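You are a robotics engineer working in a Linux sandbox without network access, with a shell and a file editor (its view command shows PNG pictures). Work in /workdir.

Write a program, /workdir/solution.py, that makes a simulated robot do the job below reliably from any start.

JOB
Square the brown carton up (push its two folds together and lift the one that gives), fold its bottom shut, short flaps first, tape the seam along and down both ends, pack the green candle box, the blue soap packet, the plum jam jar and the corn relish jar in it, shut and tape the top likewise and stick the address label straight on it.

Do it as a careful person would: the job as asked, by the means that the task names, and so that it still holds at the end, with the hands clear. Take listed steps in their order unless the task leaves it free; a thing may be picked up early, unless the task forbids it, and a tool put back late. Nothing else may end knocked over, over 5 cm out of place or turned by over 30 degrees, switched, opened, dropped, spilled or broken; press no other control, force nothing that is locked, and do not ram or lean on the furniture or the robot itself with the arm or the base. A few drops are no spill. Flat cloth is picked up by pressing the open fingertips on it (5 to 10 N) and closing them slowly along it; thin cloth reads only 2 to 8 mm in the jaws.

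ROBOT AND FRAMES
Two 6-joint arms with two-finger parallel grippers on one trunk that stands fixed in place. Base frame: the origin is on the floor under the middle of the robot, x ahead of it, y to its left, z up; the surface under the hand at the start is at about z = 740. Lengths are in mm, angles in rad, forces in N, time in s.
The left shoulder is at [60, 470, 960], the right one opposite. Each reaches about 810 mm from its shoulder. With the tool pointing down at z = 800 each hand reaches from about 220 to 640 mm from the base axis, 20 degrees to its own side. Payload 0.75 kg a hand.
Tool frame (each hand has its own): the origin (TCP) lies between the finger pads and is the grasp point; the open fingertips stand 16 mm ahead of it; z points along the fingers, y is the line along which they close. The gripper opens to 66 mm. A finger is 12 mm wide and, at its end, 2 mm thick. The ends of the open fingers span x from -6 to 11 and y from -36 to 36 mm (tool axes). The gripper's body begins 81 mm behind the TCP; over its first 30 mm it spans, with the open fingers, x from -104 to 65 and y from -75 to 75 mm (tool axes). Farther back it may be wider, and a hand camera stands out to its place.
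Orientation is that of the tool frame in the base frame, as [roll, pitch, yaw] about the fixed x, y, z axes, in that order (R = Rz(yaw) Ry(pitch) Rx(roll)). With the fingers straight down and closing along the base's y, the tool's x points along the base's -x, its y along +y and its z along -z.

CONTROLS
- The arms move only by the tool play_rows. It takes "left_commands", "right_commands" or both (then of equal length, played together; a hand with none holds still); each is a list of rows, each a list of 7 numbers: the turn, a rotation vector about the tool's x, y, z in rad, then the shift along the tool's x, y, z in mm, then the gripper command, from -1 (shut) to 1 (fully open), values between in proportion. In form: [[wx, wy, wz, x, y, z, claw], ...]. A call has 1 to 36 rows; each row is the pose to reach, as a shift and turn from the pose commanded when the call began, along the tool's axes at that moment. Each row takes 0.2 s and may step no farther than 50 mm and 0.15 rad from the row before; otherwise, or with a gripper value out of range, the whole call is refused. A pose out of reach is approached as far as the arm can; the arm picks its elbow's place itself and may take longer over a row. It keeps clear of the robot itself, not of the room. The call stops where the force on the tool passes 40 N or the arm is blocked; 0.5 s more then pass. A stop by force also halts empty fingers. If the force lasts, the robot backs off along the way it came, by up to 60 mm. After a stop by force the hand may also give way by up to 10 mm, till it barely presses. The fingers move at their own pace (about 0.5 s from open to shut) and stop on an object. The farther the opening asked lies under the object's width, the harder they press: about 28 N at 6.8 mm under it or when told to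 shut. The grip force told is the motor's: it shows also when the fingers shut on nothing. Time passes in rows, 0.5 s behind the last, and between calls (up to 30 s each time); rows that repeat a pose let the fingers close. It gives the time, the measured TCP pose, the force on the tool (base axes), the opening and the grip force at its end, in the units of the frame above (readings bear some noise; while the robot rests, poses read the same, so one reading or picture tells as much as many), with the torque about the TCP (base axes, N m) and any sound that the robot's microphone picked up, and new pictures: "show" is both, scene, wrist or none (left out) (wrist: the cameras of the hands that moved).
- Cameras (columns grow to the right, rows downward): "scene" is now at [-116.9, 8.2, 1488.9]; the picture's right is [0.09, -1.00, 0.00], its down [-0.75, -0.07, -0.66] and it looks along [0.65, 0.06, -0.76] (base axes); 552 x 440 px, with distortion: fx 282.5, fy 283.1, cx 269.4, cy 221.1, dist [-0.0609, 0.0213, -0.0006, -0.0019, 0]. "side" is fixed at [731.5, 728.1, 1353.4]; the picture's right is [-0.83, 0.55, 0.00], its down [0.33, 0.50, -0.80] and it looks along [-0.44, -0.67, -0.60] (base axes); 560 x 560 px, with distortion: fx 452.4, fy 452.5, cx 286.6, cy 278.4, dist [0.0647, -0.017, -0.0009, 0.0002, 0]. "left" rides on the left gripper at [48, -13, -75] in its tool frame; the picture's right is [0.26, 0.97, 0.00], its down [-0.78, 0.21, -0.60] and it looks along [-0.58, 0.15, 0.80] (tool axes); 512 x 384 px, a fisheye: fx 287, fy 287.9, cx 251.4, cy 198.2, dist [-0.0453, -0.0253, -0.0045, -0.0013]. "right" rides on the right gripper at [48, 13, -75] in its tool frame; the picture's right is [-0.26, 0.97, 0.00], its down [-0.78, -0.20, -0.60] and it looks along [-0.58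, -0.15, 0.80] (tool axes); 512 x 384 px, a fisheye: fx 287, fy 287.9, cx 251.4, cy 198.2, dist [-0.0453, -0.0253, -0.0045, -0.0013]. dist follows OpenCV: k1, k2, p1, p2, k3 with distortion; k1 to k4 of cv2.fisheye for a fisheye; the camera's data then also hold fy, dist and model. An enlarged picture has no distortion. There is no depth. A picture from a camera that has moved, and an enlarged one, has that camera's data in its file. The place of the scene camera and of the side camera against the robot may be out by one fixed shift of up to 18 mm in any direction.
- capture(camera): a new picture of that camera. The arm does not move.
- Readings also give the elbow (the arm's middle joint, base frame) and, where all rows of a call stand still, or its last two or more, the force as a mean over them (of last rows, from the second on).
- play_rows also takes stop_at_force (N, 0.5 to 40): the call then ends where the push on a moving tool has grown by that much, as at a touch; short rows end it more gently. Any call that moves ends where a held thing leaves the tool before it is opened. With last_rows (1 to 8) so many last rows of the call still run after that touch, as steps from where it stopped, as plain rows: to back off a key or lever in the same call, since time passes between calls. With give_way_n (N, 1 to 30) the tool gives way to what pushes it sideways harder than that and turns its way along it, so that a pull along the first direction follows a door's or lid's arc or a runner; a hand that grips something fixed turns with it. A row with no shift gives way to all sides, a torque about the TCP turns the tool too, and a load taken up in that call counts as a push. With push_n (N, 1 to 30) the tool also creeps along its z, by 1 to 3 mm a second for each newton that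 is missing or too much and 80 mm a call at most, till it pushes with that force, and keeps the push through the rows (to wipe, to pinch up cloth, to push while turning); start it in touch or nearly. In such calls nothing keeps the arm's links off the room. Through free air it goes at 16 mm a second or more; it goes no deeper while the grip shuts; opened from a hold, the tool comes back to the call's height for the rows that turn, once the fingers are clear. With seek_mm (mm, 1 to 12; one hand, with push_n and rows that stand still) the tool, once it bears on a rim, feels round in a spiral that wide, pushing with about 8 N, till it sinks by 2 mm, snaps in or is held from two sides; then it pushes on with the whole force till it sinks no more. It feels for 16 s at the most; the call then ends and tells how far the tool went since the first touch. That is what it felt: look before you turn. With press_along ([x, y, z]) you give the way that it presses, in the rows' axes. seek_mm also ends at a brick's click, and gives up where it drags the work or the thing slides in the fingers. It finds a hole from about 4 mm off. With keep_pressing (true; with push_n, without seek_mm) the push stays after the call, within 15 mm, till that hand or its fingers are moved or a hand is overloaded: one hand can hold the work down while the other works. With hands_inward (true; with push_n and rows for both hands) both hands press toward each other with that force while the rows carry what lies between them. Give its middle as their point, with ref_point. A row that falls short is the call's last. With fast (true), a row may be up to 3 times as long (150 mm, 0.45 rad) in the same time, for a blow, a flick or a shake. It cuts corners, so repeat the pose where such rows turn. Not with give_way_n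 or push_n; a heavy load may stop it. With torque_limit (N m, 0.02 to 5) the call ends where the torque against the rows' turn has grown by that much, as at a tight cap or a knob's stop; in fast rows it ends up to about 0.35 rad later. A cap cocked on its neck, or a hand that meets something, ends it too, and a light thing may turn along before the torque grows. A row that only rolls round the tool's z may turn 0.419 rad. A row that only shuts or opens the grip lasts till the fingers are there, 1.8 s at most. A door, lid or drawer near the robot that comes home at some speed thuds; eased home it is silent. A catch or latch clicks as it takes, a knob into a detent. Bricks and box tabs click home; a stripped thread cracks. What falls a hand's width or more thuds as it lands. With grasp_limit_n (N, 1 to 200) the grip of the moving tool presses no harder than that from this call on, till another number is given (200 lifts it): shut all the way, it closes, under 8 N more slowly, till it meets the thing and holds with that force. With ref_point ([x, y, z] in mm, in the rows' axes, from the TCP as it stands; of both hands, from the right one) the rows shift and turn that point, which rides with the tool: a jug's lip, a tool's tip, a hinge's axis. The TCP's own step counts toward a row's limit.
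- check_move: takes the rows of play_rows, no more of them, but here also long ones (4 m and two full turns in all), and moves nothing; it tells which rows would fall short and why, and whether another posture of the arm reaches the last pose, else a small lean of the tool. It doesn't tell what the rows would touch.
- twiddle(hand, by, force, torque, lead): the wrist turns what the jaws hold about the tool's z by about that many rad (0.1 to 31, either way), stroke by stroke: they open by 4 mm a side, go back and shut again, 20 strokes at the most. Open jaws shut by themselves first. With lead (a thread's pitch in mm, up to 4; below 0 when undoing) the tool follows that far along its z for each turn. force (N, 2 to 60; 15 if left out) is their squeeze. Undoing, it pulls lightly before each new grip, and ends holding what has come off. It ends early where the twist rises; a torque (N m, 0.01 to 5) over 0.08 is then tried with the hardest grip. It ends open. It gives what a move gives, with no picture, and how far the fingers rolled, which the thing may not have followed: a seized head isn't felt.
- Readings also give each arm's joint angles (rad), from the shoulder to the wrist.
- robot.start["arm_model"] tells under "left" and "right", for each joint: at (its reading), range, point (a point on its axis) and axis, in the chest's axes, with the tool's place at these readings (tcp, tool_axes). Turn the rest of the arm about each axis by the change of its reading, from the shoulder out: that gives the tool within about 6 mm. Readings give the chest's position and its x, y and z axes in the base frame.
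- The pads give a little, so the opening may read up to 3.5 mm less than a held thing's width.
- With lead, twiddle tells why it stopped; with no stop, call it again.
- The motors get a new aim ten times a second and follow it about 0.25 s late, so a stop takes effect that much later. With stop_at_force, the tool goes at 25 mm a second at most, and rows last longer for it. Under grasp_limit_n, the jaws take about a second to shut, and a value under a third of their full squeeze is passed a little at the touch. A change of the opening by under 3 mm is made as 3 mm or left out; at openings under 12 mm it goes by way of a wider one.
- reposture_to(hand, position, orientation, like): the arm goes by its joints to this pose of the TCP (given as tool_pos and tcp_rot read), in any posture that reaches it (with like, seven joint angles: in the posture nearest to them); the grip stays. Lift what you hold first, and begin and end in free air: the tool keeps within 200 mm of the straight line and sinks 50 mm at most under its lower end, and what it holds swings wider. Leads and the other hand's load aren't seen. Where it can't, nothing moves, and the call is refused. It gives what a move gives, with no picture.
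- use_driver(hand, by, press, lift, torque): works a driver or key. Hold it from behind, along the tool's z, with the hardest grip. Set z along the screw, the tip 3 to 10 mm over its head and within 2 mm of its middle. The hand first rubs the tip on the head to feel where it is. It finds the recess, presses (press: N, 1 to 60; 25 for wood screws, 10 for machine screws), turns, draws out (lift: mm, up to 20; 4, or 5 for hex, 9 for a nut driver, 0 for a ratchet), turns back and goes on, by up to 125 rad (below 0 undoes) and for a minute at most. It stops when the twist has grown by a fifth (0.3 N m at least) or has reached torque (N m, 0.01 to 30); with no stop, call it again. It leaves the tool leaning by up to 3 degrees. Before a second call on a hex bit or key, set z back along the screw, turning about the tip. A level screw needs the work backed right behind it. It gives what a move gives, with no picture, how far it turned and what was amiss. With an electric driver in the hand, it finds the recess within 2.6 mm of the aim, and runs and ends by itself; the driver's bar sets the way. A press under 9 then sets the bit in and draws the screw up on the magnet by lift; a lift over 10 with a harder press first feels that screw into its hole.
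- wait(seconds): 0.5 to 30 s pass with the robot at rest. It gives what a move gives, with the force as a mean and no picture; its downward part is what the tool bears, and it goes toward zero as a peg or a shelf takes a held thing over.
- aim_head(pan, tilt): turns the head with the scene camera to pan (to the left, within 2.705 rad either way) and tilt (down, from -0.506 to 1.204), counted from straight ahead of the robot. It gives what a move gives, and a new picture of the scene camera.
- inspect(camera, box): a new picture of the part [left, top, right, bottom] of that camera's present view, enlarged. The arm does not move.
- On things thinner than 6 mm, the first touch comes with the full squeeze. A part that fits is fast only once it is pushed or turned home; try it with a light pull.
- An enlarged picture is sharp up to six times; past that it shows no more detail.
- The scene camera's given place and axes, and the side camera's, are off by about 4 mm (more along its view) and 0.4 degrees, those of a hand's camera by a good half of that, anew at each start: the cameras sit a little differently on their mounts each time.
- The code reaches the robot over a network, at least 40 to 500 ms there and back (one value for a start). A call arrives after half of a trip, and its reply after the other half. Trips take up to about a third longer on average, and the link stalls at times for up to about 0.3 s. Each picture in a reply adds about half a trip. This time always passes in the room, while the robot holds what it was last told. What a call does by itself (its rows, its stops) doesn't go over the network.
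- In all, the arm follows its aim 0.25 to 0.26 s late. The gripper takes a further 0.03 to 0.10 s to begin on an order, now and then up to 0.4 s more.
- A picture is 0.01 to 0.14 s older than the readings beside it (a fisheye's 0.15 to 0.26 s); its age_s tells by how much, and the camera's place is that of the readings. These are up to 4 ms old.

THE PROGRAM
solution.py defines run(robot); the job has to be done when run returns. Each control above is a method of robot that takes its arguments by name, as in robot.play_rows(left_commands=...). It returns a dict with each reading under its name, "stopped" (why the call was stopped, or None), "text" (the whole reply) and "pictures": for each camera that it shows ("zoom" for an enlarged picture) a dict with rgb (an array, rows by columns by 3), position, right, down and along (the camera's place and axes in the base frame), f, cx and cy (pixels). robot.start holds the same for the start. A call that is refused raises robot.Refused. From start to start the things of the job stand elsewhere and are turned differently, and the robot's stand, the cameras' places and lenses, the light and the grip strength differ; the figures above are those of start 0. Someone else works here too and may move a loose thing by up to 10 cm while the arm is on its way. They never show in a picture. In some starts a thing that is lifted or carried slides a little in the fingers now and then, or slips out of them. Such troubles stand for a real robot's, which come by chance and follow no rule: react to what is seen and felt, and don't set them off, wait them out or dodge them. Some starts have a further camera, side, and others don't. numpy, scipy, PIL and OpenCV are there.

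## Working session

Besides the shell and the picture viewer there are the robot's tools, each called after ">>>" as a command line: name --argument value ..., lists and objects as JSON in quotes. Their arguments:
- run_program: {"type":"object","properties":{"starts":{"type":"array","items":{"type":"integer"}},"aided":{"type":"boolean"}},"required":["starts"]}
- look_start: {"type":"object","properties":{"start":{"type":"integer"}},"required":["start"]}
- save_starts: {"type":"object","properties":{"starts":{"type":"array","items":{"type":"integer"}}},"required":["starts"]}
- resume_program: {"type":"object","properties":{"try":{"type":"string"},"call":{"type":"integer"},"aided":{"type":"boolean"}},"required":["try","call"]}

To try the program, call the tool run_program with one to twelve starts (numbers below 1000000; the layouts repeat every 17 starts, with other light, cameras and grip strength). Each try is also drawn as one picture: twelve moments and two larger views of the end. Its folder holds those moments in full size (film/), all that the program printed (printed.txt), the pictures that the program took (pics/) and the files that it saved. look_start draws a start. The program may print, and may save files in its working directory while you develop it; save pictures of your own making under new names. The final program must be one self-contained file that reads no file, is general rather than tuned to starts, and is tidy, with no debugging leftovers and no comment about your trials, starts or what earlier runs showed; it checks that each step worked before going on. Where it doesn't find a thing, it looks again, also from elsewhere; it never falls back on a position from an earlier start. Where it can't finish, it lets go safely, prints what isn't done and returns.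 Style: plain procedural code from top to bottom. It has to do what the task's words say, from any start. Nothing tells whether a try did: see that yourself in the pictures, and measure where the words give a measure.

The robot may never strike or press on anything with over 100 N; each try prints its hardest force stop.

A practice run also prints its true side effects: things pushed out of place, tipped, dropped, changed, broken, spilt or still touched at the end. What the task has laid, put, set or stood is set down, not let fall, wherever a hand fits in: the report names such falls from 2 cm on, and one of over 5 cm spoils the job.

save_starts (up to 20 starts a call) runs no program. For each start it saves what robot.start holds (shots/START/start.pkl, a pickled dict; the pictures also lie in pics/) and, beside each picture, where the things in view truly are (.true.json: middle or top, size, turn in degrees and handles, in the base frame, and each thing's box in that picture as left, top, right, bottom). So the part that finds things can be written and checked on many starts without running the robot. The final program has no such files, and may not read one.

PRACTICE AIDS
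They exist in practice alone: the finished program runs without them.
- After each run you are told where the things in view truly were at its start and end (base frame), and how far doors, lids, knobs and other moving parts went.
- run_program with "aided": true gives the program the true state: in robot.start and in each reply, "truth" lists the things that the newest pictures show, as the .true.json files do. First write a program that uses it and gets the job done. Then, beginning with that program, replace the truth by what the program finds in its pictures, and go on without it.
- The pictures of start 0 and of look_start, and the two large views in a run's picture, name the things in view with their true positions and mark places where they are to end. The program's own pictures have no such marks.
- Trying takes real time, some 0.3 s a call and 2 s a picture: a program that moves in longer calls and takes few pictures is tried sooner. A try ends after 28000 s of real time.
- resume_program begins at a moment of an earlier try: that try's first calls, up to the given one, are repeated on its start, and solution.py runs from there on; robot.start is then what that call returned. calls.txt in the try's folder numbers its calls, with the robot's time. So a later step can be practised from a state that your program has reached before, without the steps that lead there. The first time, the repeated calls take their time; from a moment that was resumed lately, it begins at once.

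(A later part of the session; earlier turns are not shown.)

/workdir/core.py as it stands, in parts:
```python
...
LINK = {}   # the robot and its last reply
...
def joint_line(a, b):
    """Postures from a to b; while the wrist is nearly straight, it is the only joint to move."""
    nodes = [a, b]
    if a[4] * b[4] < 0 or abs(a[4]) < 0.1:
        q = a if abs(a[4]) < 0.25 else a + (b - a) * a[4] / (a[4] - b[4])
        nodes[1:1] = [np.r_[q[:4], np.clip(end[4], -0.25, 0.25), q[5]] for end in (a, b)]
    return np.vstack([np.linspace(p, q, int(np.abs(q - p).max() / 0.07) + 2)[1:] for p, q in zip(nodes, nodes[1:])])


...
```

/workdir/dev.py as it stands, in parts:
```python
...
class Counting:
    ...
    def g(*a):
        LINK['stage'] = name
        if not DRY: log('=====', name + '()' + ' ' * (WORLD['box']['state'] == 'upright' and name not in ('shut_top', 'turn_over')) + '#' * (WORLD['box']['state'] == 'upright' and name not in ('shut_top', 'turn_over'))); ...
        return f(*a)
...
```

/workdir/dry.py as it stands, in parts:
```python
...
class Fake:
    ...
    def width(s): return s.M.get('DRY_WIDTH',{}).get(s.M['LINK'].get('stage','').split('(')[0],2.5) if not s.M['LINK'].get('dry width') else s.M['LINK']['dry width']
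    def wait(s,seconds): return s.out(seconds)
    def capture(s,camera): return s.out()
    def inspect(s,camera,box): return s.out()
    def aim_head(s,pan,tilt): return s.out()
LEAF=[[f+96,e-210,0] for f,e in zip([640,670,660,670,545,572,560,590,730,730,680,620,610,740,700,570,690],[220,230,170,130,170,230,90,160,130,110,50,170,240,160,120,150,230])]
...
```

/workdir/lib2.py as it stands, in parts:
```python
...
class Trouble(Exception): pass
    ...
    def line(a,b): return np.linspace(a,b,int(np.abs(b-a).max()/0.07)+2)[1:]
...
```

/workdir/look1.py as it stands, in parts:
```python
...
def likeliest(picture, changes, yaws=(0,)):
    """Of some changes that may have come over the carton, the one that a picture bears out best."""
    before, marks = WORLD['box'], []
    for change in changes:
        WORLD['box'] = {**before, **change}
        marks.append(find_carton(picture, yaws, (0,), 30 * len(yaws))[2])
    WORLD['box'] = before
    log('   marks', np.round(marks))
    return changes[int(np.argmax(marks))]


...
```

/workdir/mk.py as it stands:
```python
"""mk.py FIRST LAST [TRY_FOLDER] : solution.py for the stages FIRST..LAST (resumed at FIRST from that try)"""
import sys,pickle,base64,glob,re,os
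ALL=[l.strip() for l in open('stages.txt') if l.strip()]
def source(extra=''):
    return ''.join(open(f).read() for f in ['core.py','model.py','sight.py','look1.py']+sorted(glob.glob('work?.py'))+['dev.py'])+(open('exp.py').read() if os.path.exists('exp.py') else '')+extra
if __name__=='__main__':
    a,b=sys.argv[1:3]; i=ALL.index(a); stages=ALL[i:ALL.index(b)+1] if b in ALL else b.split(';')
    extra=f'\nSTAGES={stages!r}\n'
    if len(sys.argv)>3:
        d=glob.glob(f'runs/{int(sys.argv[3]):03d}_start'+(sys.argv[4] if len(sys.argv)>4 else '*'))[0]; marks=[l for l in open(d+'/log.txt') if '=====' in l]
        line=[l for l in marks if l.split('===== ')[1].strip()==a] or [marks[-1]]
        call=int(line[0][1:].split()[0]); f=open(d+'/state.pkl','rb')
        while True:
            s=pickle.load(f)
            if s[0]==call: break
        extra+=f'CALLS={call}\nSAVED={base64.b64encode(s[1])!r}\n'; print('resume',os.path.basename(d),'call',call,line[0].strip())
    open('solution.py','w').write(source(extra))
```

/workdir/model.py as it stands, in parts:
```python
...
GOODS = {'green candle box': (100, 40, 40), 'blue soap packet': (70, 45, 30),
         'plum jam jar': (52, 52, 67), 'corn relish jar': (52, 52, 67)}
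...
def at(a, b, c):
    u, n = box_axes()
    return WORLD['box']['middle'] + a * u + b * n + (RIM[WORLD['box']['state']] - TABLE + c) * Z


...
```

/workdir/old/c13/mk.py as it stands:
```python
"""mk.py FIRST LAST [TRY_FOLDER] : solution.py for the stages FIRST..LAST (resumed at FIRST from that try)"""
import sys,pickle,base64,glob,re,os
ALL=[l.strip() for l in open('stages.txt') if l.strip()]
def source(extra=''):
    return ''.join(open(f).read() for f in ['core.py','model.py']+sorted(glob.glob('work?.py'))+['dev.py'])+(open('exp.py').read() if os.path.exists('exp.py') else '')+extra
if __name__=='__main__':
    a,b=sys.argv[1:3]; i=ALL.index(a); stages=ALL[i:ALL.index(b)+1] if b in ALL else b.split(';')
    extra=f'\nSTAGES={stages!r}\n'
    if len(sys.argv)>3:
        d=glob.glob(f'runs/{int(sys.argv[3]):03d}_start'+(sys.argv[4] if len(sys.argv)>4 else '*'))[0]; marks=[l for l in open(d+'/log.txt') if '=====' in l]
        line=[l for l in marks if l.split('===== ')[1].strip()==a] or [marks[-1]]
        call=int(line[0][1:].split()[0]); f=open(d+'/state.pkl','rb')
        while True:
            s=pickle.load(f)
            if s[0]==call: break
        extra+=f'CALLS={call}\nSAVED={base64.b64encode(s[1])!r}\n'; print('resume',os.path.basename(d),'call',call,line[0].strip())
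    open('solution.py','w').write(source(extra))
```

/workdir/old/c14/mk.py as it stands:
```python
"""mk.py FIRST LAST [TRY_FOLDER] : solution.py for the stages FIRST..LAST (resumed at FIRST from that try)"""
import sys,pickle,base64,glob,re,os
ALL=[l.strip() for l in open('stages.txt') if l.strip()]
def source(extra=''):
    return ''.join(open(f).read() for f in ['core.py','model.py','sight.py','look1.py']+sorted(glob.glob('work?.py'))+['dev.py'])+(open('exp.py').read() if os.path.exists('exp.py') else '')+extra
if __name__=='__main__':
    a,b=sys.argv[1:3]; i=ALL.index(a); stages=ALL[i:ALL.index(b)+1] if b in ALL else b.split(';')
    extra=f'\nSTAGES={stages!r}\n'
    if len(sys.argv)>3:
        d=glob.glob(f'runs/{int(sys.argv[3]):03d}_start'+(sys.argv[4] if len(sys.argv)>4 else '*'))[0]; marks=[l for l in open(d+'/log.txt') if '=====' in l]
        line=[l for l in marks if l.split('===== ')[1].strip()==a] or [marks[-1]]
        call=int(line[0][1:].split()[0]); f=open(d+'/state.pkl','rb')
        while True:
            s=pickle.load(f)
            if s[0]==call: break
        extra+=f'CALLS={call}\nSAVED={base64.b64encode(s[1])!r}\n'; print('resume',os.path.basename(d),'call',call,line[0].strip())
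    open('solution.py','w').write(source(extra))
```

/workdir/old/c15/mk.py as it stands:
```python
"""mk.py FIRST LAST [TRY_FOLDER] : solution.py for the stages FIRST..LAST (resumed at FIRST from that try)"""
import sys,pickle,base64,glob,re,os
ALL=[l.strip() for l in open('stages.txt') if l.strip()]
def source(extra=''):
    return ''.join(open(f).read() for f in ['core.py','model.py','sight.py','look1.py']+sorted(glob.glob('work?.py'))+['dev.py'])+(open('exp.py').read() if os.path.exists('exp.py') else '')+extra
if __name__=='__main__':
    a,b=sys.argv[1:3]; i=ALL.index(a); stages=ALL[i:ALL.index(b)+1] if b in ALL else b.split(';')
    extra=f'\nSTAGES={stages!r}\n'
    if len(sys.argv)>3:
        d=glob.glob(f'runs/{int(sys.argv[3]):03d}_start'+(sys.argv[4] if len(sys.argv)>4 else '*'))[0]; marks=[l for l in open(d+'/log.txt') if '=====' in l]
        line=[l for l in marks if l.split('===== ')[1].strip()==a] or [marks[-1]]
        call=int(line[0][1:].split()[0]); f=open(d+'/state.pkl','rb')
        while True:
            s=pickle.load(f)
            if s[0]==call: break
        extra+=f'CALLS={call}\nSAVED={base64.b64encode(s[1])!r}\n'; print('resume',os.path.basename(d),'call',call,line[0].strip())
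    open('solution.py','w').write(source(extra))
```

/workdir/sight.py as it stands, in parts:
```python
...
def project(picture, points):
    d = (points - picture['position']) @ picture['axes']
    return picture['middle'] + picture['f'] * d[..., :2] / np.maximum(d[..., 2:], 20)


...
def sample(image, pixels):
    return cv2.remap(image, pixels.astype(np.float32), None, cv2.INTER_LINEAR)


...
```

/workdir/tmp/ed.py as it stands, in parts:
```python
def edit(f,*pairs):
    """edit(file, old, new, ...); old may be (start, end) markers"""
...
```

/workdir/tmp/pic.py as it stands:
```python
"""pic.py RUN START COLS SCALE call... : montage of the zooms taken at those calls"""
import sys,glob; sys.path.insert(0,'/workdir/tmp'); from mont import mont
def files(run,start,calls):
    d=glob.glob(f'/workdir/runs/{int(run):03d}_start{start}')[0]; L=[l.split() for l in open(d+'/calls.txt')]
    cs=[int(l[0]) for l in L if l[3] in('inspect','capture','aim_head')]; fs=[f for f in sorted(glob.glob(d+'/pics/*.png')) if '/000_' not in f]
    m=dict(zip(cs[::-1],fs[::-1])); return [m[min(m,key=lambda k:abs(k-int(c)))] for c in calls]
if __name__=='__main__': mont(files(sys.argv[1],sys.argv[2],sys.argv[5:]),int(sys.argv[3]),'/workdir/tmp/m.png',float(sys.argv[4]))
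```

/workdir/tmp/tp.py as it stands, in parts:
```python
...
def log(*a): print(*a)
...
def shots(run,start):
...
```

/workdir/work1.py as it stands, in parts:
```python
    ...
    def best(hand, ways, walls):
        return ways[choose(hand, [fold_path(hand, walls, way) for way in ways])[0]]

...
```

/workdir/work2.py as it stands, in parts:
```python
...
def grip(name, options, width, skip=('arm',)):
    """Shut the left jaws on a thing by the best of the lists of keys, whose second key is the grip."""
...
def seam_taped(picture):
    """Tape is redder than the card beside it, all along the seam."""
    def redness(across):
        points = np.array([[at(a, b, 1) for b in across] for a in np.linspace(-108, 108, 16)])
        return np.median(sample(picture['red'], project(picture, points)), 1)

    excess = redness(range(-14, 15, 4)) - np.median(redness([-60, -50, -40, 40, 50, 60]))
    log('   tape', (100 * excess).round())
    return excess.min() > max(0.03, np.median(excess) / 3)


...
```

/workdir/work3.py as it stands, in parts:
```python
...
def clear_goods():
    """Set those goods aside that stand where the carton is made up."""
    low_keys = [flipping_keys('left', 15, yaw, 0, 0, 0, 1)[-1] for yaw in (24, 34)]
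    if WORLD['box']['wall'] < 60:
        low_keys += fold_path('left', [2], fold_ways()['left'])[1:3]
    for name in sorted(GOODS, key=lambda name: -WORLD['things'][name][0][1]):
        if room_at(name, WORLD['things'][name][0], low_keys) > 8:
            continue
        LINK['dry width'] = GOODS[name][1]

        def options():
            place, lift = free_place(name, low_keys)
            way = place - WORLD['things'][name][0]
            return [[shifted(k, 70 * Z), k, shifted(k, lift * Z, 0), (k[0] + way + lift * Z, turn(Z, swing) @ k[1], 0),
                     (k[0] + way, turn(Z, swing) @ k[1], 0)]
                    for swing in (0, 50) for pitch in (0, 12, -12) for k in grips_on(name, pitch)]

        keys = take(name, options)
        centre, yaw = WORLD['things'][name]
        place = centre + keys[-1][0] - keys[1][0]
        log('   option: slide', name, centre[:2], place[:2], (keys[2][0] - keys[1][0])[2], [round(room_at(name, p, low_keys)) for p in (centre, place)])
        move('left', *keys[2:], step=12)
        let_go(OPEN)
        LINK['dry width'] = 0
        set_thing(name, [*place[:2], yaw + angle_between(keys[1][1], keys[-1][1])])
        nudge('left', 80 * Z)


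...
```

```bash
cd /workdir && cat work4.py dev.py dry.py tmp/t1.py tmp/tp.py
```

```text
# ------------------------------------------------------ the top and the label

LABEL_PLACE = -43.0  # across the carton


def far_flap_keys(azimuth, lean, flip):
    """The shut left fingers fold the far flap and hold it on their own side of the seam."""
    R = slanting(azimuth, lean, flip)
    keys = [tips_at(on_short_flap(1, b, r, fold), R, 0)
            for fold, b, r in ((0, 0, 66), (25, 0, 62), (45, 5, 58), (70, 18, 56), (90, 28, 55), (102, 28, 55))]
    return [shifted(keys[0], 25 * box_axes()[0] + 8 * Z), *keys, shifted(keys[-1], 110 * Z + 10 * box_axes()[1])]


def shut_top():
    """The goods lie under the far flap, so that one is held until the back flap covers it."""
    keys = approach({'left': lambda: [far_flap_keys(azimuth, lean, flip) for azimuth in (215, 235)
                                      for lean in (35, 28) for flip in (1, -1)],
                     'right': lambda: [creasing_keys(-1, 0, 170, roll, flip)
                                       for roll in (0, 10, -10, -20) for flip in (1, -1)]}, look_at_carton)
    half = len(keys['right']) // 2 + 1
    play({h: k[1:7] for h, k in keys.items()}, step=6)
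    set_box(folds=[-40, 95, -40, 92])
    note('short flaps'); peek()
    move('right', *keys['right'][7:half], step=6)
    move('right', *keys['right'][half:], step=10)
    back = approach({'right': lambda: back_flap_options(-45)}, look_at_carton, ('carton',))['right']
    move('right', *back[1:-5], step=7)
    set_box(folds=[-40, 90, 88, 92])
    note('back flap'); peek()
    move('left', keys['left'][-1], step=15)
    front = approach({'left': lambda: front_flap_options(-45)}, look_at_carton)['left']
    move('left', *front[1:], step=7)
    hold_seam(back[-5:])


def label_key(centre, yaw, slant, flip, tilt, opening):
    """The key that has the flat label by the right corner of its free end."""
    right, ahead = heading(yaw), heading(yaw + 90)
    R = axes((ahead * sind(slant) - right * cosd(slant)) * cosd(tilt) - Z * sind(tilt), flip * Z)
    return tips_at(centre - 43 * ahead + 16 * right, R, opening)


def labelling_keys(slant, tilt, flip):
    centre, yaw = WORLD['things']['address label']
    pinch, ahead = label_key(centre, yaw, slant, flip, tilt, 36), heading(yaw + 90)
    there = label_key(at(0, LABEL_PLACE, 0), yaw_of(WORLD['box']['u']) - 90, slant, flip, 4, 0)
    return [shifted(pinch, -45 * pinch[1][:, 2] * [1, 1, 0] - 15 * ahead), pinch, shifted(pinch, 10 * Z - 10 * ahead, 0),
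            shifted(pinch, 40 * Z - 20 * ahead, 0), shifted(pinch, 130 * Z - 20 * ahead, 0),
            shifted(there, 110 * Z), shifted(there, 75 * Z), shifted(there, 10 * Z)]


def pressing_options(places, opening):
    return [[shifted(key, up * Z) for key in (tips_at(at(*place), R, opening) for place in places) for up in (25, 0, 25)]
            for R in (slanting(-90, lean, flip) for lean in (15, 25, 35) for flip in (1, -1))]


def stick_label():
    park('left')
    keys = approach({'right': lambda: [labelling_keys(slant, tilt, flip) for tilt in (10, 22)
                                       for slant in (25, 10, 40) for flip in (1, -1)]},
                    lambda: look_at('address label'), ('carton', 'arm', 'feeder'))['right']
    move('right', keys[1], step=10)
    settle('right'); see_label('at')
    jaws('right', 0); note('shut')
    move('right', *keys[2:5], step=10)
    move('right', *keys[5:7], step=16)
    settle('right'); see_label('over')
    u = WORLD['box']['u']
    for up in (55, 40, 25, 10):
        move('right', shifted(keys[7], (up - 10) * Z + up**2 / 170 * u), step=6); see_label(f'up {up}')
    press = approach({'left': lambda: pressing_options([(a, LABEL_PLACE + b, 0) for a, b in ((28, 10), (-28, 10), (-28, -20), (28, -20))], 27)}, look_at_carton, ('carton',))['left']
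    move('left', press[1], step=8)
    bear('left', 7); see_label('held')
    move('right', shifted(aim('right'), 8 * Z, 16), shifted(aim('right'), 8 * Z, 16))
    withdraw('right', 60, step=8); see_label('gone')
    park('right')
    for i in range(2, len(press) - 1, 3):
        ease('left')
        move('left', *press[i:i + 3], step=10)
        bear('left', 8)
    ease('left')
    withdraw('left', 80)
    park('left'); peek(); see_label('end')


# ================= development harness (never in the final program) =================
import pickle, base64, traceback
np.set_printoptions(precision=1, suppress=True, linewidth=200)
DRY = globals().get('DRY', False)
def log(*a):
    if DRY:
        if 'option' in str(a[0]): print(*a)
    else:
        with open('log.txt', 'a') as f: print(f"[{LINK.get('calls',0)} {LINK['reply']['time']}]", *a, file=f)
def save_state():
    if DRY: return
    with open('state.pkl', 'ab') as f: pickle.dump((LINK['calls'], pickle.dumps((ARM, WORLD, ERRORS))), f)
class Counting:
    def __init__(s, robot): s._r = robot
    def __getattr__(s, n):
        f = getattr(s._r, n)
        if n in ('start', 'Refused'): return f
        def call(**kw):
            r = f(**kw); LINK['calls'] += 1
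            if r.get('pictures'): LINK['last_truth'] = r.get('truth', [])
            x = [l[:170] for l in r['text'].split('\n') if l.startswith(('stopped', 'heard')) or 'leant' in l or 'out of reach' in l]
            if x: log('!!', x)
            if n == 'play_rows' and not DRY:
                with open('forces.pkl', 'ab') as g: pickle.dump((LINK['calls'], {h: (ARM[h]['command'], r[h + '_joint angles'], r[h + '_tool_pos'], r[h + '_tcp_rot'], r[h + '_contact_force'], r[h + '_wrist_torque']) for h in HANDS}), g)
            if r.get('pictures') and not DRY:
                with open('truth.pkl', 'ab') as g: pickle.dump((LINK['calls'], LINK.get('stage'), r.get('truth', []), {h: (joints(h), gap(h), reading(h)) for h in HANDS}, {**WORLD.get('box', {}), 'errors': dict(ERRORS), 'hold': WORLD.get('hold'), 'things': dict(WORLD.get('things', {}))}), g)
            return r
        return call
def note(tag):
    if DRY: return
    log(tag, *[f"{h[0]}: e={pose(h)[0]-aim(h)[0]} F={np.array(LINK['reply'][h+'_contact_force']).round()} gap={gap(h):.0f}" for h in HANDS])
_choose = choose
def choose(hand, options, skip=('carton', 'arm'), held=False):
    i, q = _choose(hand, options, skip, held); keys = options[i]; Q = trace(hand, keys, q)
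    c = clearances(hand, Q, max(k[2] for k in keys), skip); c = {n: round(v.min()) for n, v in c.items() if v.min() < (5 if DRY else 15) and (n != 'table' or (LINK['stage'] == 'turn_over' and v.min() < -3)) and (n!='stand' or v.min()<-12)}
    m = min(map(joint_margin, Q)); b = np.abs(Q[:, 4]).min()
    e = Q[:,2].min()-CRANK
    if DRY and not globals().get('VERBOSE'):
        w = {**{n.split()[-2 if ' ' in n else 0]: v for n, v in c.items() if v < 0}, **({'m': round(m, 2)} if m < 0.08 else {}), **({'q4': round(b, 2)} if b < 0.12 else {}), **({'el': round(e, 2)} if e < 0.25 else {})}
        LINK.setdefault('warn', {})[LINK['stage'] + ':' + hand[0] + (str(len(WORLD['blocks'])) + '+' * (ARM[hand]['load'] is not None) if 'pack' in LINK['stage'] else '')] = ','.join(f'{k}={v}' for k, v in w.items())
    else: log(f"   {LINK.get('stage')} {hand} option {i}/{len(options)} margin {m:.2f} q4 {b:.2f} elbow {e:.2f}", c)
    return i, q
def true_carton():
    T = {t['name']: t for t in LINK.get('last_truth', [])}
    if 'brown carton' not in T: return None
    t = T['brown carton']; state = WORLD['box']['state']
    s = ' '.join(''.join(w[0] for w in n.split()[2:]) + f"={v['now']:.0f}" for n, v in sorted(T.items()) if n.startswith('brown carton') and 'flap' in n and abs(v['now']) > 1.5 and (state != 'upright' or 'top' in n or abs(v['now'] - 90) > 3))
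    ws = [abs(k - T['brown carton ' + w + ' wall']['now']) for w, k in (('left', 0), ('right', 0), ('back', 180)) if 'brown carton ' + w + ' wall' in T]
    wall = ws[0] if ws else WORLD['box']['wall']; u = -heading(t['yaw']); c = np.array(t['centre'])
    if state == 'upright': u, wall = -u, 180 - wall
    m = c - 85 * cosd(wall) * u if t['tilt'] < 45 else c - 86.7 * (u * cosd(wall) + np.cross(Z, u) * sind(wall))
    return m, u, wall, (f"tilt={t['tilt']} z={t['foot_top_z'][0]:.0f} " if t['tilt'] not in (0, 90) or round(t['foot_top_z'][0]) not in (740, 741, 742, 825, 826) else '') + s
def saw_carton(x, match):
    t = true_carton()
    log(f"look {x[:2].round()} yaw {x[3]:.0f} wall {x[4]:.0f} m {match:.2f}", *(['err', np.r_[x[:2] - t[0][:2], wrap(x[3] - yaw_of(t[1])), x[4] - t[2]].round(), t[3]] if t else []))
def saw_thing(name, x, match):
    t = {t['name']: t for t in LINK.get('last_truth', [])}.get(name)
    log(f"   saw {name.split()[-2:][0]} {x.round()} m {match:.2f}", *(['err', np.r_[x[:2] - t['centre'][:2], 0 if 'jar' in name else wrap(x[2] - t['yaw'], 180)].round()] if t else []))
def saw_held(x, match, held):
    t = {t['name']: t for t in LINK.get('last_truth', [])}.get('red tape gun'); p, R = pose('left'); P = lambda v: p + R @ (x[:3] + held @ (v - GRIP)); M = np.array([*box_axes(), Z])
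    if t: ec, eh = M @ (P(np.zeros(3)) - t['centre']), M @ (P(np.array([-93.3, -17.2, 0])) - t['handles'][0])
    log(f'   held {x.round()} m {match:.2f} roller', where(P(ROLLER)).round(), *(['err c', ec.round(), 'h', eh.round()] if t else []))
def side_zoom(P, half):
    pic = WORLD.get('side')
    if pic is None: return zoom(P, half)
    c = project(pic, P); w = half * pic['f'] / np.linalg.norm(P - pic['position'])
    try: LINK['robot'].inspect(camera='side', box=[int(max(0, c[0] - w)), int(max(0, c[1] - w)), int(min(559, c[0] + w)), int(min(559, c[1] + w))])
    except LINK['robot'].Refused: LINK['calls'] += 0
def peek(side=False):
    if DRY: return
    (side_zoom if side else zoom)(WORLD['blocks']['carton'][0], 290); t = true_carton()
    if t: log(f'   true {t[0][:2].round()} yaw {yaw_of(t[1]):.0f} wall {t[2]:.0f}', t[3])
def run(robot):
    LINK['calls'] = globals().get('CALLS', 0); connect(Counting(robot)); WORLD.update(blocks={}, things={}, held=None, taped=None, doubts=[])
    if not DRY and 'side' in robot.start.get('pictures', {}): WORLD['side'] = {k: v for k, v in develop(robot.start['pictures']['side']).items() if k in ('position', 'f', 'middle', 'axes')}
    if 'SAVED' in globals():
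        a, w, e = pickle.loads(base64.b64decode(SAVED)); ARM.update(a); WORLD.update(w); ERRORS.update(e)
    for stage in STAGES:
        LINK['stage'] = stage
        if not DRY: log('=====', stage); save_state()
        try: eval(stage) if '(' in stage else attempt(*eval(stage.rstrip('2') + ','))
        except Trouble as e:
            print('TROUBLE in', stage, e, [f.name+':'+str(f.lineno) for f in traceback.extract_tb(e.__traceback__)[2:]]); log('TROUBLE', e); return finish()
    if not DRY: log('===== end'); save_state(); print('done', LINK['reply']['time']); finish()
def log_trouble(e):
    t = ' '.join(f.name + ':' + str(f.lineno) for f in traceback.extract_tb(e.__traceback__)[1:]); log('TROUBLE', e, t)
    if DRY: print(t)
def _staged(name):
    f = globals()[name]
    def g(*a):
        LINK['stage'] = name
        if not DRY: log('=====', name + '()' + ' ' * (WORLD['box']['state'] == 'upright' and name not in ('shut_top', 'turn_over')) + '#' * (WORLD['box']['state'] == 'upright' and name not in ('shut_top', 'turn_over'))); save_state()
        return f(*a)
    globals()[name] = g
for _n in 'free_carton square_up stand_up fold_long_flaps shut_top take_gun tape_near_end tape_along tape_far_end put_gun_back turn_over'.split(): _staged(_n)
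def finish():
    if not DRY and 'carton' in WORLD['blocks']: log('END'); peek(); peek(True)
def check(hand, keys):
    Q = trace(hand, [aim(hand), *keys], ARM[hand]['q'])
    if Q is None: return
    c = clearances(hand, Q, 22, ('carton',)); c = {n: round(v.min()) for n, v in c.items() if v.min() < 10 and (n != 'stand' or v.min() < -12)}
    m = min(map(joint_margin, Q)); b = np.abs(Q[:, 4]).min()
    if min([0,*[v + 12 * (n in ('stand', 'arm')) - 10 * (n == 'leaflet') for n, v in c.items()]]) < -6 or m < 0.1 or b < 0.15 or Q[:,2].min()-CRANK < 0.35: log(f"   {LINK.get('stage')} option: check {where(keys[-1][0]+keys[-1][1]@WORLD['hold'][0]).round()} margin {m:.2f} q4 {b:.2f} elbow {Q[:,2].min()-CRANK:.2f}", c)
def see_roller(P=None):
    if not DRY: (zoom if P is not None and where(P)[0] < 0 else side_zoom)(pose('left')[0] + pose('left')[1] @ WORLD['hold'][0] if P is None else P, 130)
DRY_WIDTH = {'take_gun': 22}
def see_goods():
    if DRY: return
    for t in LINK['robot'].capture(camera='left').get('truth', []):
        if t['name'] in GOODS and t['name'] not in WORLD['blocks']: log('   in', t['name'], where(np.array(t['centre'])).round(), round(wrap(t['yaw'] - yaw_of(WORLD['box']['u']), 180)), t['tilt'])
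def see_label(tag):
    if DRY: return
    note(tag); (side_zoom if tag in ('end', 'up 40', 'up 10') else zoom)(pose('right')[0] if tag != 'end' else at(0, 0, 0), 130); t = {t['name']: t for t in LINK['last_truth']}.get('address label')
    if t: log('   label', where(np.array(t['centre'])).round(), round(t['yaw'] - yaw_of(WORLD['box']['u'])), t['tilt'], t['foot_top_z'])
"""Kinematics-only stand-in: dry.py [-v] START... (all stages)"""
import sys,pickle,json,glob,time,numpy as np
from scipy.spatial.transform import Rotation as Rot
import core as K, mk
class Fake:
    class Refused(Exception): pass
    def __init__(s,n):
        s.start=pickle.load(open(f'shots/{n}/start.pkl','rb')); T={}
        for f in glob.glob(f'shots/{n}/pics/*.true.json'):
            for t in json.load(open(f))['things']: T[t['name']]=t
        if 'red tape gun' not in T:
            c,y={4:((480,370),-82),9:((640,330),-82),13:((610,450),-82),14:((560,390),-60),16:((570,470),-82)}[n]
            T['red tape gun']={'name':'red tape gun','centre':[*c,769],'size':[307,125,58],'yaw':y}
        s.start['truth']=list(T.values()); s.r=dict(s.start); s.calls=0; s.pics=0
        s.cmd={h:(np.array(s.r[h+'_tool_pos']),Rot.from_euler('xyz',s.r[h+'_tcp_rot']).as_matrix()) for h in K.HANDS}
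        s.q={h:np.delete(np.array(s.r[h+'_joint angles']),2) for h in K.HANDS}; s.qc={h:s.q[h].copy() for h in K.HANDS}
    def out(s,dt=0.1):
        s.calls+=1; s.r=dict(s.r); s.r['time']=round(s.r['time']+dt,1); s.r['stopped']=None; s.r['text']=''; return s.r
    def play_rows(s,**kw):
        r=s.out(0)
        for h in K.HANDS:
            rows=kw.get(h+'_commands')
            if not rows: continue
            assert len(rows)<=36
            p0,R0=s.cmd[h]
            for row in rows:
                p=p0+R0@row[3:6]; R=R0@Rot.from_rotvec(row[:3]).as_matrix(); q=K.inverse(h,p,R,s.qc[h])
                if q is None: print('DRY: out of reach',s.M['LINK']['stage'],h,p); continue
                if np.abs(q-s.qc[h]).max()>0.7: print('DRY: jump',s.M['LINK']['stage'],h,p,(q-s.qc[h]).round(2).tolist())
                s.qc[h]=q; w,sag=K.softness(q); s.q[h]=np.clip(s.q[h],q+sag-w,q+sag+w)
            s.cmd[h]=(p,R); pm,Rm=K.forward(h,s.q[h])
            r[h+'_tool_pos']=pm.tolist(); r[h+'_tcp_rot']=Rot.from_matrix(Rm).as_euler('xyz').tolist()
            r[h+'_joint angles']=np.insert(s.q[h],2,0).tolist(); r[h+'_finger_gap']=max(33*(1+rows[-1][6]),s.width()); n=len(rows)
        r['time']=round(r['time']+0.2*n+0.6,1)
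        return r
    def width(s): return s.M.get('DRY_WIDTH',{}).get(s.M['LINK'].get('stage','').split('(')[0],2.5) if not s.M['LINK'].get('dry width') else s.M['LINK']['dry width']
    def wait(s,seconds): return s.out(seconds)
    def capture(s,camera): return s.out()
    def inspect(s,camera,box): return s.out()
    def aim_head(s,pan,tilt): return s.out()
LEAF=[[f+96,e-210,0] for f,e in zip([640,670,660,670,545,572,560,590,730,730,680,620,610,740,700,570,690],[220,230,170,130,170,230,90,160,130,110,50,170,240,160,120,150,230])]
def one(n):
    import io,contextlib
    buf=io.StringIO()
    with contextlib.redirect_stdout(buf):
        t=time.time(); R=Fake(n); M={'DRY':True,'VERBOSE':'-v' in sys.argv,'TRUE_LEAFLET':'-l' in sys.argv}; exec(compile(mk.source(f'\nSTAGES={mk.ALL!r}\n'),'sol','exec'),M); R.M=M
        def feel(ds,reach,**kw): M['play']({h:[M['shifted'](M['aim'](h),(18 if h=='right' and len(ds)>1 else 10)*d)] for h,d in ds.items()}); return True
        def survey():
            W=M['WORLD']; W.update(blocks={},things={}); M['park'](*K.HANDS); T={t['name']:t for t in R.start['truth']}; t=T['brown carton']; u=-K.heading(t['yaw'])
            M['set_box'](state='lying',middle=np.array(t['centre'])-85*u,u=u,wall=2.2,folds=[0]*4)
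            for k in (*M['GOODS'],'red tape gun','address label'): M['set_thing'](k,[*T[k]['centre'][:2],T[k]['yaw']])
            M['set_thing']('leaflet',LEAF[n]); M['choose_station']()
        for k in ('calibrate','look_at_carton','look_at','look_at_goods','look_from_hand','look_at_held_gun','likeliest'): M[k]=lambda *a,**k:None
        M['survey']=survey; exec(open('dry_more.py').read(),M)
        M['feel']=feel; M['squeeze']=lambda:12; M['press_folds']=lambda f:None; M['span']=lambda c=iter(range(0,-1000,-10)):next(c); M['bear']=lambda *a:None; M['run'](R)
    return f"--- {n}: {R.calls} calls {R.r['time']} s, cpu {time.time()-t:.0f} "+' '.join(f'{k}({v})' for k,v in M['LINK'].get('warn',{}).items() if v)+"\n"+buf.getvalue()
if __name__=='__main__':
    from multiprocessing import Pool
    starts=[int(a) for a in sys.argv[1:] if a[0]!='-'] or range(17)
    with Pool(2) as P:
        for s in P.imap(one,starts): print(s,end='')
exec(open('/workdir/tmp/tp.py').read())
for run,s in ((89,21),(89,22),(89,23),(89,25),(84,1)):
    L=open(glob.glob(f'runs/{run:03d}_start{s}')[0]+'/log.txt').read().split('\n'); looks={int(l[1:].split()[0]) for l in L if ' look [' in l}
    S=[x for x in shots(run,s) if x[0] in looks]
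    for st,k in (('fold_long_flaps',-1),('shut_top',-1)):
        x=[x for x in S if x[1]==st]
        if x: print(s,st[:4],end=''); likeliest(x[k][4](),[{}, {'folds': [45, 92, 88, 92]}])
    for st,k in (('fold_long_flaps',-1),('turn_over',0),('tape_seam()',-2)):
        x=[x for x in S if x[1]==st]
        if x: print(s,st[:4],end=''); seam_taped(x[k][4]())
"""offline: pictures of a run with the program's state at that time"""
import sys; sys.path.insert(0,'/workdir'); sys.path.insert(0,'/workdir/tmp')
import mk,glob,json,pickle,numpy as np,cv2
from pic import files
exec(compile(mk.source(),'sol','exec'))
def log(*a): print(*a)
def unpickle(f):
    f=open(f,'rb')
    while True:
        try: yield pickle.load(f)
        except EOFError: return
def shots(run,start):
    d=glob.glob(f'/workdir/runs/{run:03d}_start{start}')[0]
    for call,stage,truth,arms,box in unpickle(d+'/truth.pkl'):
        def get(call=call,box=box):
            f=files(run,start,[call])[0]; raw=json.load(open(f[:-3]+'json')); raw['rgb']=cv2.imread(f)[...,::-1].copy()
            from vis import load
            p=develop(load(f) if 'position' not in raw else raw); WORLD.update(blocks={},things=dict(box['things']),box=dict(box)); ERRORS.update(box['errors'])
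            return moved(p,p['position'],ERRORS['scene']) if 'zoom' in f else p
        yield call,stage,{t['name']:t for t in truth},box,get
```

```bash
cd /workdir && export OMP_NUM_THREADS=1 && cat > tmp/t2.py <<'E'
exec(open('/workdir/tmp/tp.py').read())
ims=[]
for run,s in ((89,21),(89,22),(89,23),(89,25),(84,1)):
    L=open(glob.glob(f'runs/{run:03d}_start{s}')[0]+'/log.txt').read().split('\n'); looks={int(l[1:].split()[0]) for l in L if ' look [' in l}
    S=[x for x in shots(run,s) if x[0] in looks]
    for st,k in (('fold_long_flaps',-1),('turn_over',0),('stick_label',0)):
        x=[x for x in S if x[1]==st]
        if not x: continue
        p=x[k][4]()
        def val(key,across):
            points = np.array([[at(a, b, 1) for b in across] for a in np.linspace(-108, 108, 10)])
            return np.median(sample(p[key] if key!='light' else np.log(p[key]), project(p, points)), 1)
        print(s,st[:6],*[f"{k[0]} {(100*(val(k,range(-14,15,4))-val(k,[-50,-42,-34,34,42,50]))).round().astype(int)}" for k in ('red','yellow','light')])
        G=np.array([[at(a,b,1) for a in range(-140,140)] for b in range(-100,100)])
        ims.append(sample(p['rgb'],project(p,G)))
while len(ims)%4: ims.append(ims[0]*0)
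cv2.imwrite('tmp/m.png',np.vstack([np.hstack(ims[i:i+4]) for i in range(0,len(ims),4)])[...,::-1])
E
python3 tmp/t2.py
```

```text
21 fold_l r [ 0  0  0  0  1  0 -4  3  1  1] y [ 0  0  0 -1  2  1 -7 -1  1  1] l [  0  -3  -4  -5  -7  -9 -54   5  27   2]
21 turn_o r [10  7  5  4  3  2  3  2  2  3] y [ -1  -7 -11 -13 -14 -16 -16 -16 -16 -14] l [11 15 15 14 13 16 17 16 17 15]
22 fold_l r [  0   1  -1  -1   7 -12  -6   0   8   0] y [  1   1  -1  -2   6 -12   0   0   8   0] l [  1  -4  -1  -5  39 -33 -40   4  54   2]
22 turn_o r [11  9  7  7  6  5  4  5  4  4] y [ -1  -6  -8 -11 -13 -15 -15 -15 -15 -16] l [ 9 12 12 12 11 11 13 14 13 17]
23 fold_l r [ 0  0  0  0  2 -7 -4  0  4  0] y [ -1  -1   0  -1   3 -10  -4   0   8  -1] l [-10   0  -2   0  33 -36 -58  -5  55   2]
23 turn_o r [10  8  5  4  4  3  2  2  2  0] y [ -4  -8 -13 -15 -13 -15 -17 -19 -17 -20] l [ 9 11 14 13 13 13 14 13 14 17]
23 stick_ r [15 15 17 32 32 27 11 10  2  6] y [ 12   9  17  48  41  28  -6  -8 -14  -6] l [  6   5   8 -23  -8 -18   9  65  -6  46]
25 fold_l r [ 0  0  0 -1  7 -7  1 -1  4  0] y [ 0  0 -1 -2  7 -9  1 -2  5  0] l [ -2  -3  -2  -4  33 -36 -45   4  49   3]
25 turn_o r [16 15 12 11 10  8  8  7  6  5] y [ 17  11   2  -2  -5  -8  -9 -11 -13 -14] l [ 7  9  9 10  9 10 10 12 13 14]
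1 turn_o r [15 11  9  7  7  4  4  3  3  4] y [ 12   1  -3  -7  -9 -13 -14 -15 -15 -14] l [ 7 10 11 13 12 13 15 13 13 13]
1 stick_ r [16 15 19 33 32 28 13 10 -2 12] y [ 19  15  32  60  48  33   4  -5 -17   2] l [  6   7  11  -2 -20 -13   6  58 -31  64]
```

View /workdir/tmp/m.png

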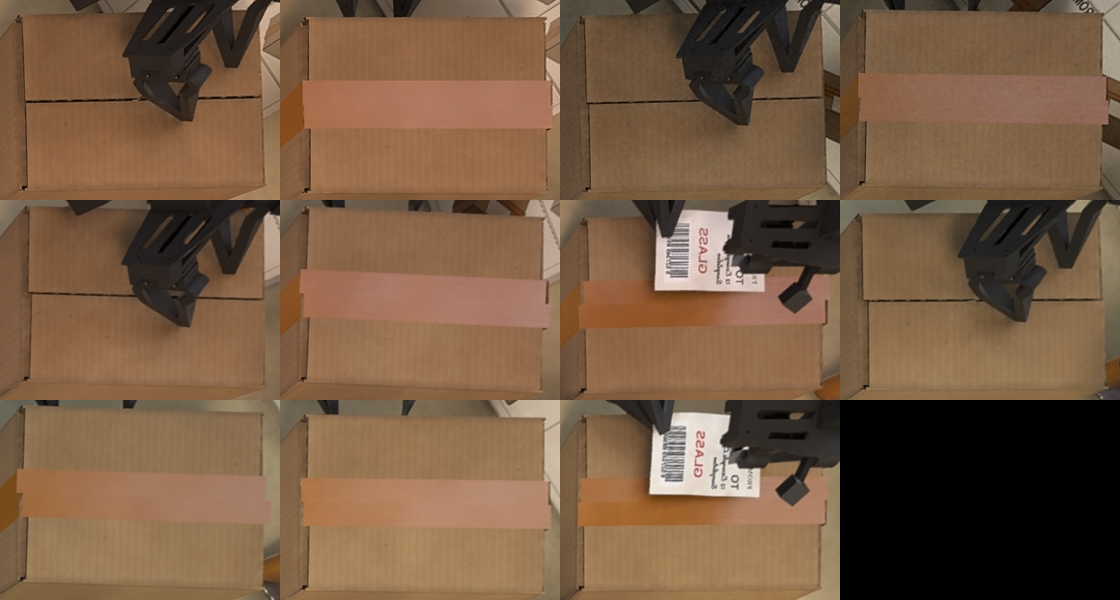

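```bash
cd /workdir && export OMP_NUM_THREADS=1 && cat tmp/ed.py && cat > tmp/e.py <<'E'
import sys; sys.path.insert(0,'tmp')
from ed import edit
edit('work2.py', """        return np.median(sample(picture['red'], project(picture, points)), 1)""",
"""        return np.median(sample(picture['red'] - picture['yellow'] / 3, project(picture, points)), 1)""",
"""    excess = redness(range(-14, 15, 4)) - np.median(redness([-60, -50, -40, 40, 50, 60]))""",
"""    excess = redness(range(-14, 15, 4)) - redness([-60, -50, -40, 40, 50, 60])""",
"excess.min() > max(0.03, np.median(excess) / 3)", "excess.min() > 0.03")
edit('look1.py', "    return changes[int(np.argmax(marks))]", "    marks[0] += 0.08 * abs(marks[0])\n    return changes[int(np.argmax(marks))]",
'the one that a picture bears out best."""', 'the first, unless a picture speaks for another."""')
E
python3 tmp/e.py && python3 dry.py
```

```text
def edit(f,*pairs):
    """edit(file, old, new, ...); old may be (start, end) markers"""
    s=open(f).read()
    for a,b in zip(pairs[::2],pairs[1::2]):
        if isinstance(a,tuple):
            i=s.index(a[0]); j=s.index(a[1],i) if a[1] else len(s); s=s[:i]+b+s[j:]
        else:
            assert s.count(a)==1,(f,a,s.count(a)); s=s.replace(a,b)
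    open(f,'w').write(s)multiprocessing.pool.RemoteTraceback: 
"""
Traceback (most recent call last):
  File "/workdir/dry.py", line 55, in one
    M['feel']=feel; M['squeeze']=lambda:12; M['press_folds']=lambda f:None; M['span']=lambda c=iter(range(0,-1000,-10)):next(c); M['bear']=lambda *a:None; M['run'](R)
                                                                                                                                                           ~~~~~~~~^^^
  File "sol", line 2220, in run
  File "sol", line 2089, in attempt
  File "sol", line 2078, in look_again
  File "sol", line 876, in zoom
KeyError: 'view'
"""

The above exception was the direct cause of the following exception:

Traceback (most recent call last):
  File "/workdir/dry.py", line 61, in <module>
    for s in P.imap(one,starts): print(s,end='')
             ~~~~~~^^^^^^^^^^^^
KeyError: 'view'
```

```bash
cd /workdir && export OMP_NUM_THREADS=1 && cat > tmp/e.py <<'E'
import sys; sys.path.insert(0,'tmp')
from ed import edit
edit('dry.py', ("    def width(s):","    def wait"), """    def width(s,h): return s.M['LINK'].get('dry width') if h=='left' and s.M['LINK'].get('dry width') else 2.5
""", "s.width())", "s.width(h))",
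"        M['survey']=survey;", """        def grip(name,options,width,*a,g=M['grip']): M['LINK']['dry width']=width; return g(name,options,width,*a)
        def let_go(o,g=M['let_go']): M['LINK']['dry width']=0; return g(o)
        def attempt(step,*a): M['WORLD']['doubts']=[]; return step(*a)
        M.update(grip=grip,let_go=let_go,attempt=attempt)
        M['survey']=survey;""")
edit('work3.py', "        LINK['dry width'] = GOODS[name][1]\n\n", "\n", "        LINK['dry width'] = 0\n", "", "    LINK['dry width'] = GOODS[name][1]\n", "", "    LINK['dry width'] = 0\n", "")
E
python3 tmp/e.py && python3 dry.py
```

```text
--- 0: 73 calls 176.8 s, cpu 3 
   option: drag [30.4  0.   0. ]
   option: yaw 36
TROUBLE in seal the left hand cannot reach [ 566.  215. 1063.] ['seal:2100', 'tape_seam:1741', 'g:2228', 'take_gun:1587', 'grip:54', 'grip:1563', 'approach:530', 'travel:510', 'move:286', 'play:256', 'commands_for:240']
--- 1: 74 calls 178.8 s, cpu 3 
   option: slide blue soap packet [410. 298.] [429. 328.] 7.0 [3, 26]
   option: yaw 32
TROUBLE in seal the left hand cannot reach [ 550.  212. 1058.] ['seal:2100', 'tape_seam:1741', 'g:2228', 'take_gun:1587', 'grip:54', 'grip:1563', 'approach:530', 'travel:510', 'move:286', 'play:256', 'commands_for:240']
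--- 2: 75 calls 189.6 s, cpu 3 
   option: slide blue soap packet [468. 209.] [347. 434.] 85.0 [-9, 139]
   option: yaw 32
TROUBLE in seal the left hand cannot reach [ 566.  183. 1074.] ['seal:2100', 'tape_seam:1741', 'g:2228', 'take_gun:1587', 'grip:54', 'grip:1563', 'approach:530', 'travel:510', 'move:286', 'play:256', 'commands_for:240']
--- 3: 82 calls 203.8 s, cpu 3 
   option: slide corn relish jar [305. 205.] [365. 445.] 85.0 [-25, 114]
   option: slide blue soap packet [410. 198.] [311. 258.] 7.0 [-36, 35]
   option: yaw 32
TROUBLE in seal the left hand cannot reach [ 526.  166. 1059.] ['seal:2100', 'tape_seam:1741', 'g:2228', 'take_gun:1587', 'grip:54', 'grip:1563', 'approach:530', 'travel:510', 'move:286', 'play:256', 'commands_for:240']
--- 4: 87 calls 209.0 s, cpu 4 
   option: drag [29.6 23.7  0. ]
   option: slide blue soap packet [314. 245.] [240. 470.] 85.0 [2, 113]
   option: yaw 38
TROUBLE in seal the left hand cannot reach [ 497.  186. 1041.] ['seal:2100', 'tape_seam:1741', 'g:2228', 'take_gun:1587', 'grip:54', 'grip:1563', 'approach:530', 'travel:510', 'move:286', 'play:256', 'commands_for:240']
--- 5: 81 calls 194.6 s, cpu 3 
   option: drag [35.5  0.   0. ]
   option: yaw 42
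TROUBLE in seal the left hand cannot reach [ 484.  202. 1026.] ['seal:2100', 'tape_seam:1741', 'g:2228', 'take_gun:1587', 'grip:54', 'grip:1563', 'approach:530', 'travel:510', 'move:286', 'play:256', 'commands_for:240']
--- 6: 136 calls 334.6 s, cpu 4 
   option: slide corn relish jar [242. 206.] [347. 476.] 85.0 [-10, 159]
   option: slide blue soap packet [327. 176.] [358. 296.] 7.0 [-6, 31]
   option: drag [59.5  0.   0. ]
   option: yaw 32
TROUBLE in seal the left hand cannot reach [ 607.  377. 1062.] ['seal:2100', 'tape_seam:1746', 'g:2228', 'put_gun_back:1726', 'park:546', 'travel:510', 'move:286', 'play:256', 'commands_for:240']
--- 7: 67 calls 170.0 s, cpu 3 
   option: yaw 32
TROUBLE in seal the left hand cannot reach [ 577.  239. 1051.] ['seal:2100', 'tape_seam:1741', 'g:2228', 'take_gun:1587', 'grip:54', 'grip:1563', 'approach:530', 'travel:510', 'move:286', 'play:256', 'commands_for:240']
--- 8: 73 calls 192.0 s, cpu 3 
   option: slide corn relish jar [398. 206.] [412. 401.] 85.0 [2, 130]
   option: yaw 32
TROUBLE in seal the left hand cannot reach [ 587.  160. 1101.] ['seal:2100', 'tape_seam:1741', 'g:2228', 'take_gun:1587', 'grip:54', 'grip:1563', 'approach:530', 'travel:510', 'move:286', 'play:256', 'commands_for:240']
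--- 9: 82 calls 204.0 s, cpu 4 
   option: slide corn relish jar [360. 135.] [360. 420.] 85.0 [-39, 119]
   option: slide blue soap packet [472. 110.] [525. 230.] 7.0 [-68, 32]
   option: yaw 32
TROUBLE in seal the left hand cannot reach [ 578.  169. 1091.] ['seal:2100', 'tape_seam:1741', 'g:2228', 'take_gun:1587', 'grip:54', 'grip:1563', 'approach:530', 'travel:510', 'move:286', 'play:256', 'commands_for:240']
--- 10: 87 calls 204.8 s, cpu 4 open_carton:r(feeder=-17)
   option: slide green candle box [422. 253.] [430. 283.] 7.0 [3, 27]
   option: slide corn relish jar [340. 148.] [370. 208.] 7.0 [-12, 14]
   option: drag [ 2.5 47.  -0. ]
   option: yaw 32
TROUBLE in seal the left hand cannot reach [ 576.  157. 1086.] ['seal:2100', 'tape_seam:1741', 'g:2228', 'take_gun:1587', 'grip:54', 'grip:1563', 'approach:530', 'travel:510', 'move:286', 'play:256', 'commands_for:240']
--- 11: 15 calls 35.0 s, cpu 2 open_carton:r(feeder=-17)
   option: slide corn relish jar [273. 312.] [273. 537.] 85.0 [1, 158]
   option: drag [39.5 44.   0. ]
TROUBLE in open_carton the left hand cannot reach [463. 363. 881.] ['open_carton:1351', 'g:2228', 'square_up:1243', 'lift_fold:1197', 'approach:530', 'travel:510', 'move:286', 'play:256', 'commands_for:240']
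--- 12: 74 calls 180.2 s, cpu 3 
   option: yaw 40
TROUBLE in seal the left hand cannot reach [ 526.  181. 1063.] ['seal:2100', 'tape_seam:1741', 'g:2228', 'take_gun:1587', 'grip:54', 'grip:1563', 'approach:530', 'travel:510', 'move:286', 'play:256', 'commands_for:240']
--- 13: 66 calls 169.4 s, cpu 3 
   option: yaw 32
TROUBLE in seal the left hand cannot reach [ 595.  239. 1062.] ['seal:2100', 'tape_seam:1741', 'g:2228', 'take_gun:1587', 'grip:54', 'grip:1563', 'approach:530', 'travel:510', 'move:286', 'play:256', 'commands_for:240']
--- 14: 143 calls 373.4 s, cpu 7 
   option: slide corn relish jar [335. 171.] [453. 276.] 7.0 [-6, 47]
   option: drag [24.5  0.   0. ]
   option: yaw 32
   option (0, 24)
   option: yaw 32
TROUBLE in turn_for_taping2 the left hand cannot reach [ 480.  115. 1034.] ['turn_for_taping:1397', 'draw_into_place:1374', 'approach:530', 'travel:510', 'move:286', 'play:256', 'commands_for:240']
--- 15: 88 calls 207.6 s, cpu 4 
   option: slide plum jam jar [313. 335.] [394. 380.] 7.0 [2, 47]
   option: slide corn relish jar [274. 252.] [274. 372.] 7.0 [-1, 26]
   option: drag [31.9  0.   0. ]
   option: yaw 32
TROUBLE in seal the left hand cannot reach [ 554.  197. 1062.] ['seal:2100', 'tape_seam:1741', 'g:2228', 'take_gun:1587', 'grip:54', 'grip:1563', 'approach:530', 'travel:510', 'move:286', 'play:256', 'commands_for:240']
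--- 16: 67 calls 167.2 s, cpu 3 
   option: yaw 32
TROUBLE in seal the left hand cannot reach [ 572.  255. 1046.] ['seal:2100', 'tape_seam:1741', 'g:2228', 'take_gun:1587', 'grip:54', 'grip:1563', 'approach:530', 'travel:510', 'move:286', 'play:256', 'commands_for:240']
```

```bash
cd /workdir && export OMP_NUM_THREADS=1 && cat > tmp/e.py <<'E'
import sys; sys.path.insert(0,'tmp')
from ed import edit
edit('core.py', "    return np.vstack([np.linspace(p, q, int(np.abs(q - p).max() / 0.07) + 2)[1:] for p, q in zip(nodes, nodes[1:])])",
"""    line = np.vstack([np.linspace(p, q, int(np.abs(q - p).max() / 0.07) + 2)[1:] for p, q in zip(nodes, nodes[1:])])
    return line[np.abs(line[:, 4]) > 0.001]""")
E
python3 tmp/e.py && python3 dry.py | grep -v "option: slide\|option: drag\|option: yaw"
```

```text
--- 0: 286 calls 730.6 s, cpu 9 stick_label:l(arm=-11)
   option (0, 24)
--- 1: 288 calls 741.2 s, cpu 9 stick_label:l(arm=-11)
   option (0, 24)
--- 2: 290 calls 763.4 s, cpu 9 pack,'corn relish jar':l5(carton=-2) stick_label:l(arm=-11)
   option (0, 24)
--- 3: 297 calls 777.4 s, cpu 10 stick_label:l(arm=-11)
   option (0, 24)
--- 4: 303 calls 775.2 s, cpu 9 turn_over:r(m=0.01) pack,'blue soap packet':l7(stand=-18) stick_label:l(arm=-11)
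   option (0, 24)
--- 5: 298 calls 772.8 s, cpu 8 turn_over:r(m=0.02) stick_label:l(arm=-11)
   option (0, 24)
--- 6: 303 calls 788.2 s, cpu 10 stick_label:l(arm=-12)
   option (0, 24)
--- 7: 281 calls 730.8 s, cpu 8 stick_label:l(arm=-11)
   option (0, 24)
--- 8: 290 calls 769.8 s, cpu 9 stick_label:l(arm=-11)
   option (0, 24)
--- 9: 296 calls 761.8 s, cpu 9 stick_label:l(arm=-11)
   option (0, 24)
--- 10: 301 calls 764.2 s, cpu 9 open_carton:r(feeder=-17) pack,'corn relish jar':l5(carton=-17) stick_label:l(arm=-11)
   option (0, 24)
--- 11: 298 calls 779.0 s, cpu 9 open_carton:r(feeder=-17) stick_label:l(arm=-12)
   option (0, 24)
--- 12: 288 calls 744.6 s, cpu 8 turn_over:r(m=0.07) stick_label:l(arm=-11)
   option (25, 24)
--- 13: 280 calls 732.2 s, cpu 8 stick_label:l(arm=-11)
   option (25, 24)
--- 14: 296 calls 771.8 s, cpu 10 pack,'green candle box':l8(jam=-1) stick_label:l(arm=-11)
   option (0, 24)
--- 15: 303 calls 775.2 s, cpu 9 stick_label:l(arm=-12)
   option (0, 24)
--- 16: 281 calls 728.4 s, cpu 8 turn_over:r(table=-8,feeder=-7) stick_label:l(arm=-11)
   option (50, 24)
```

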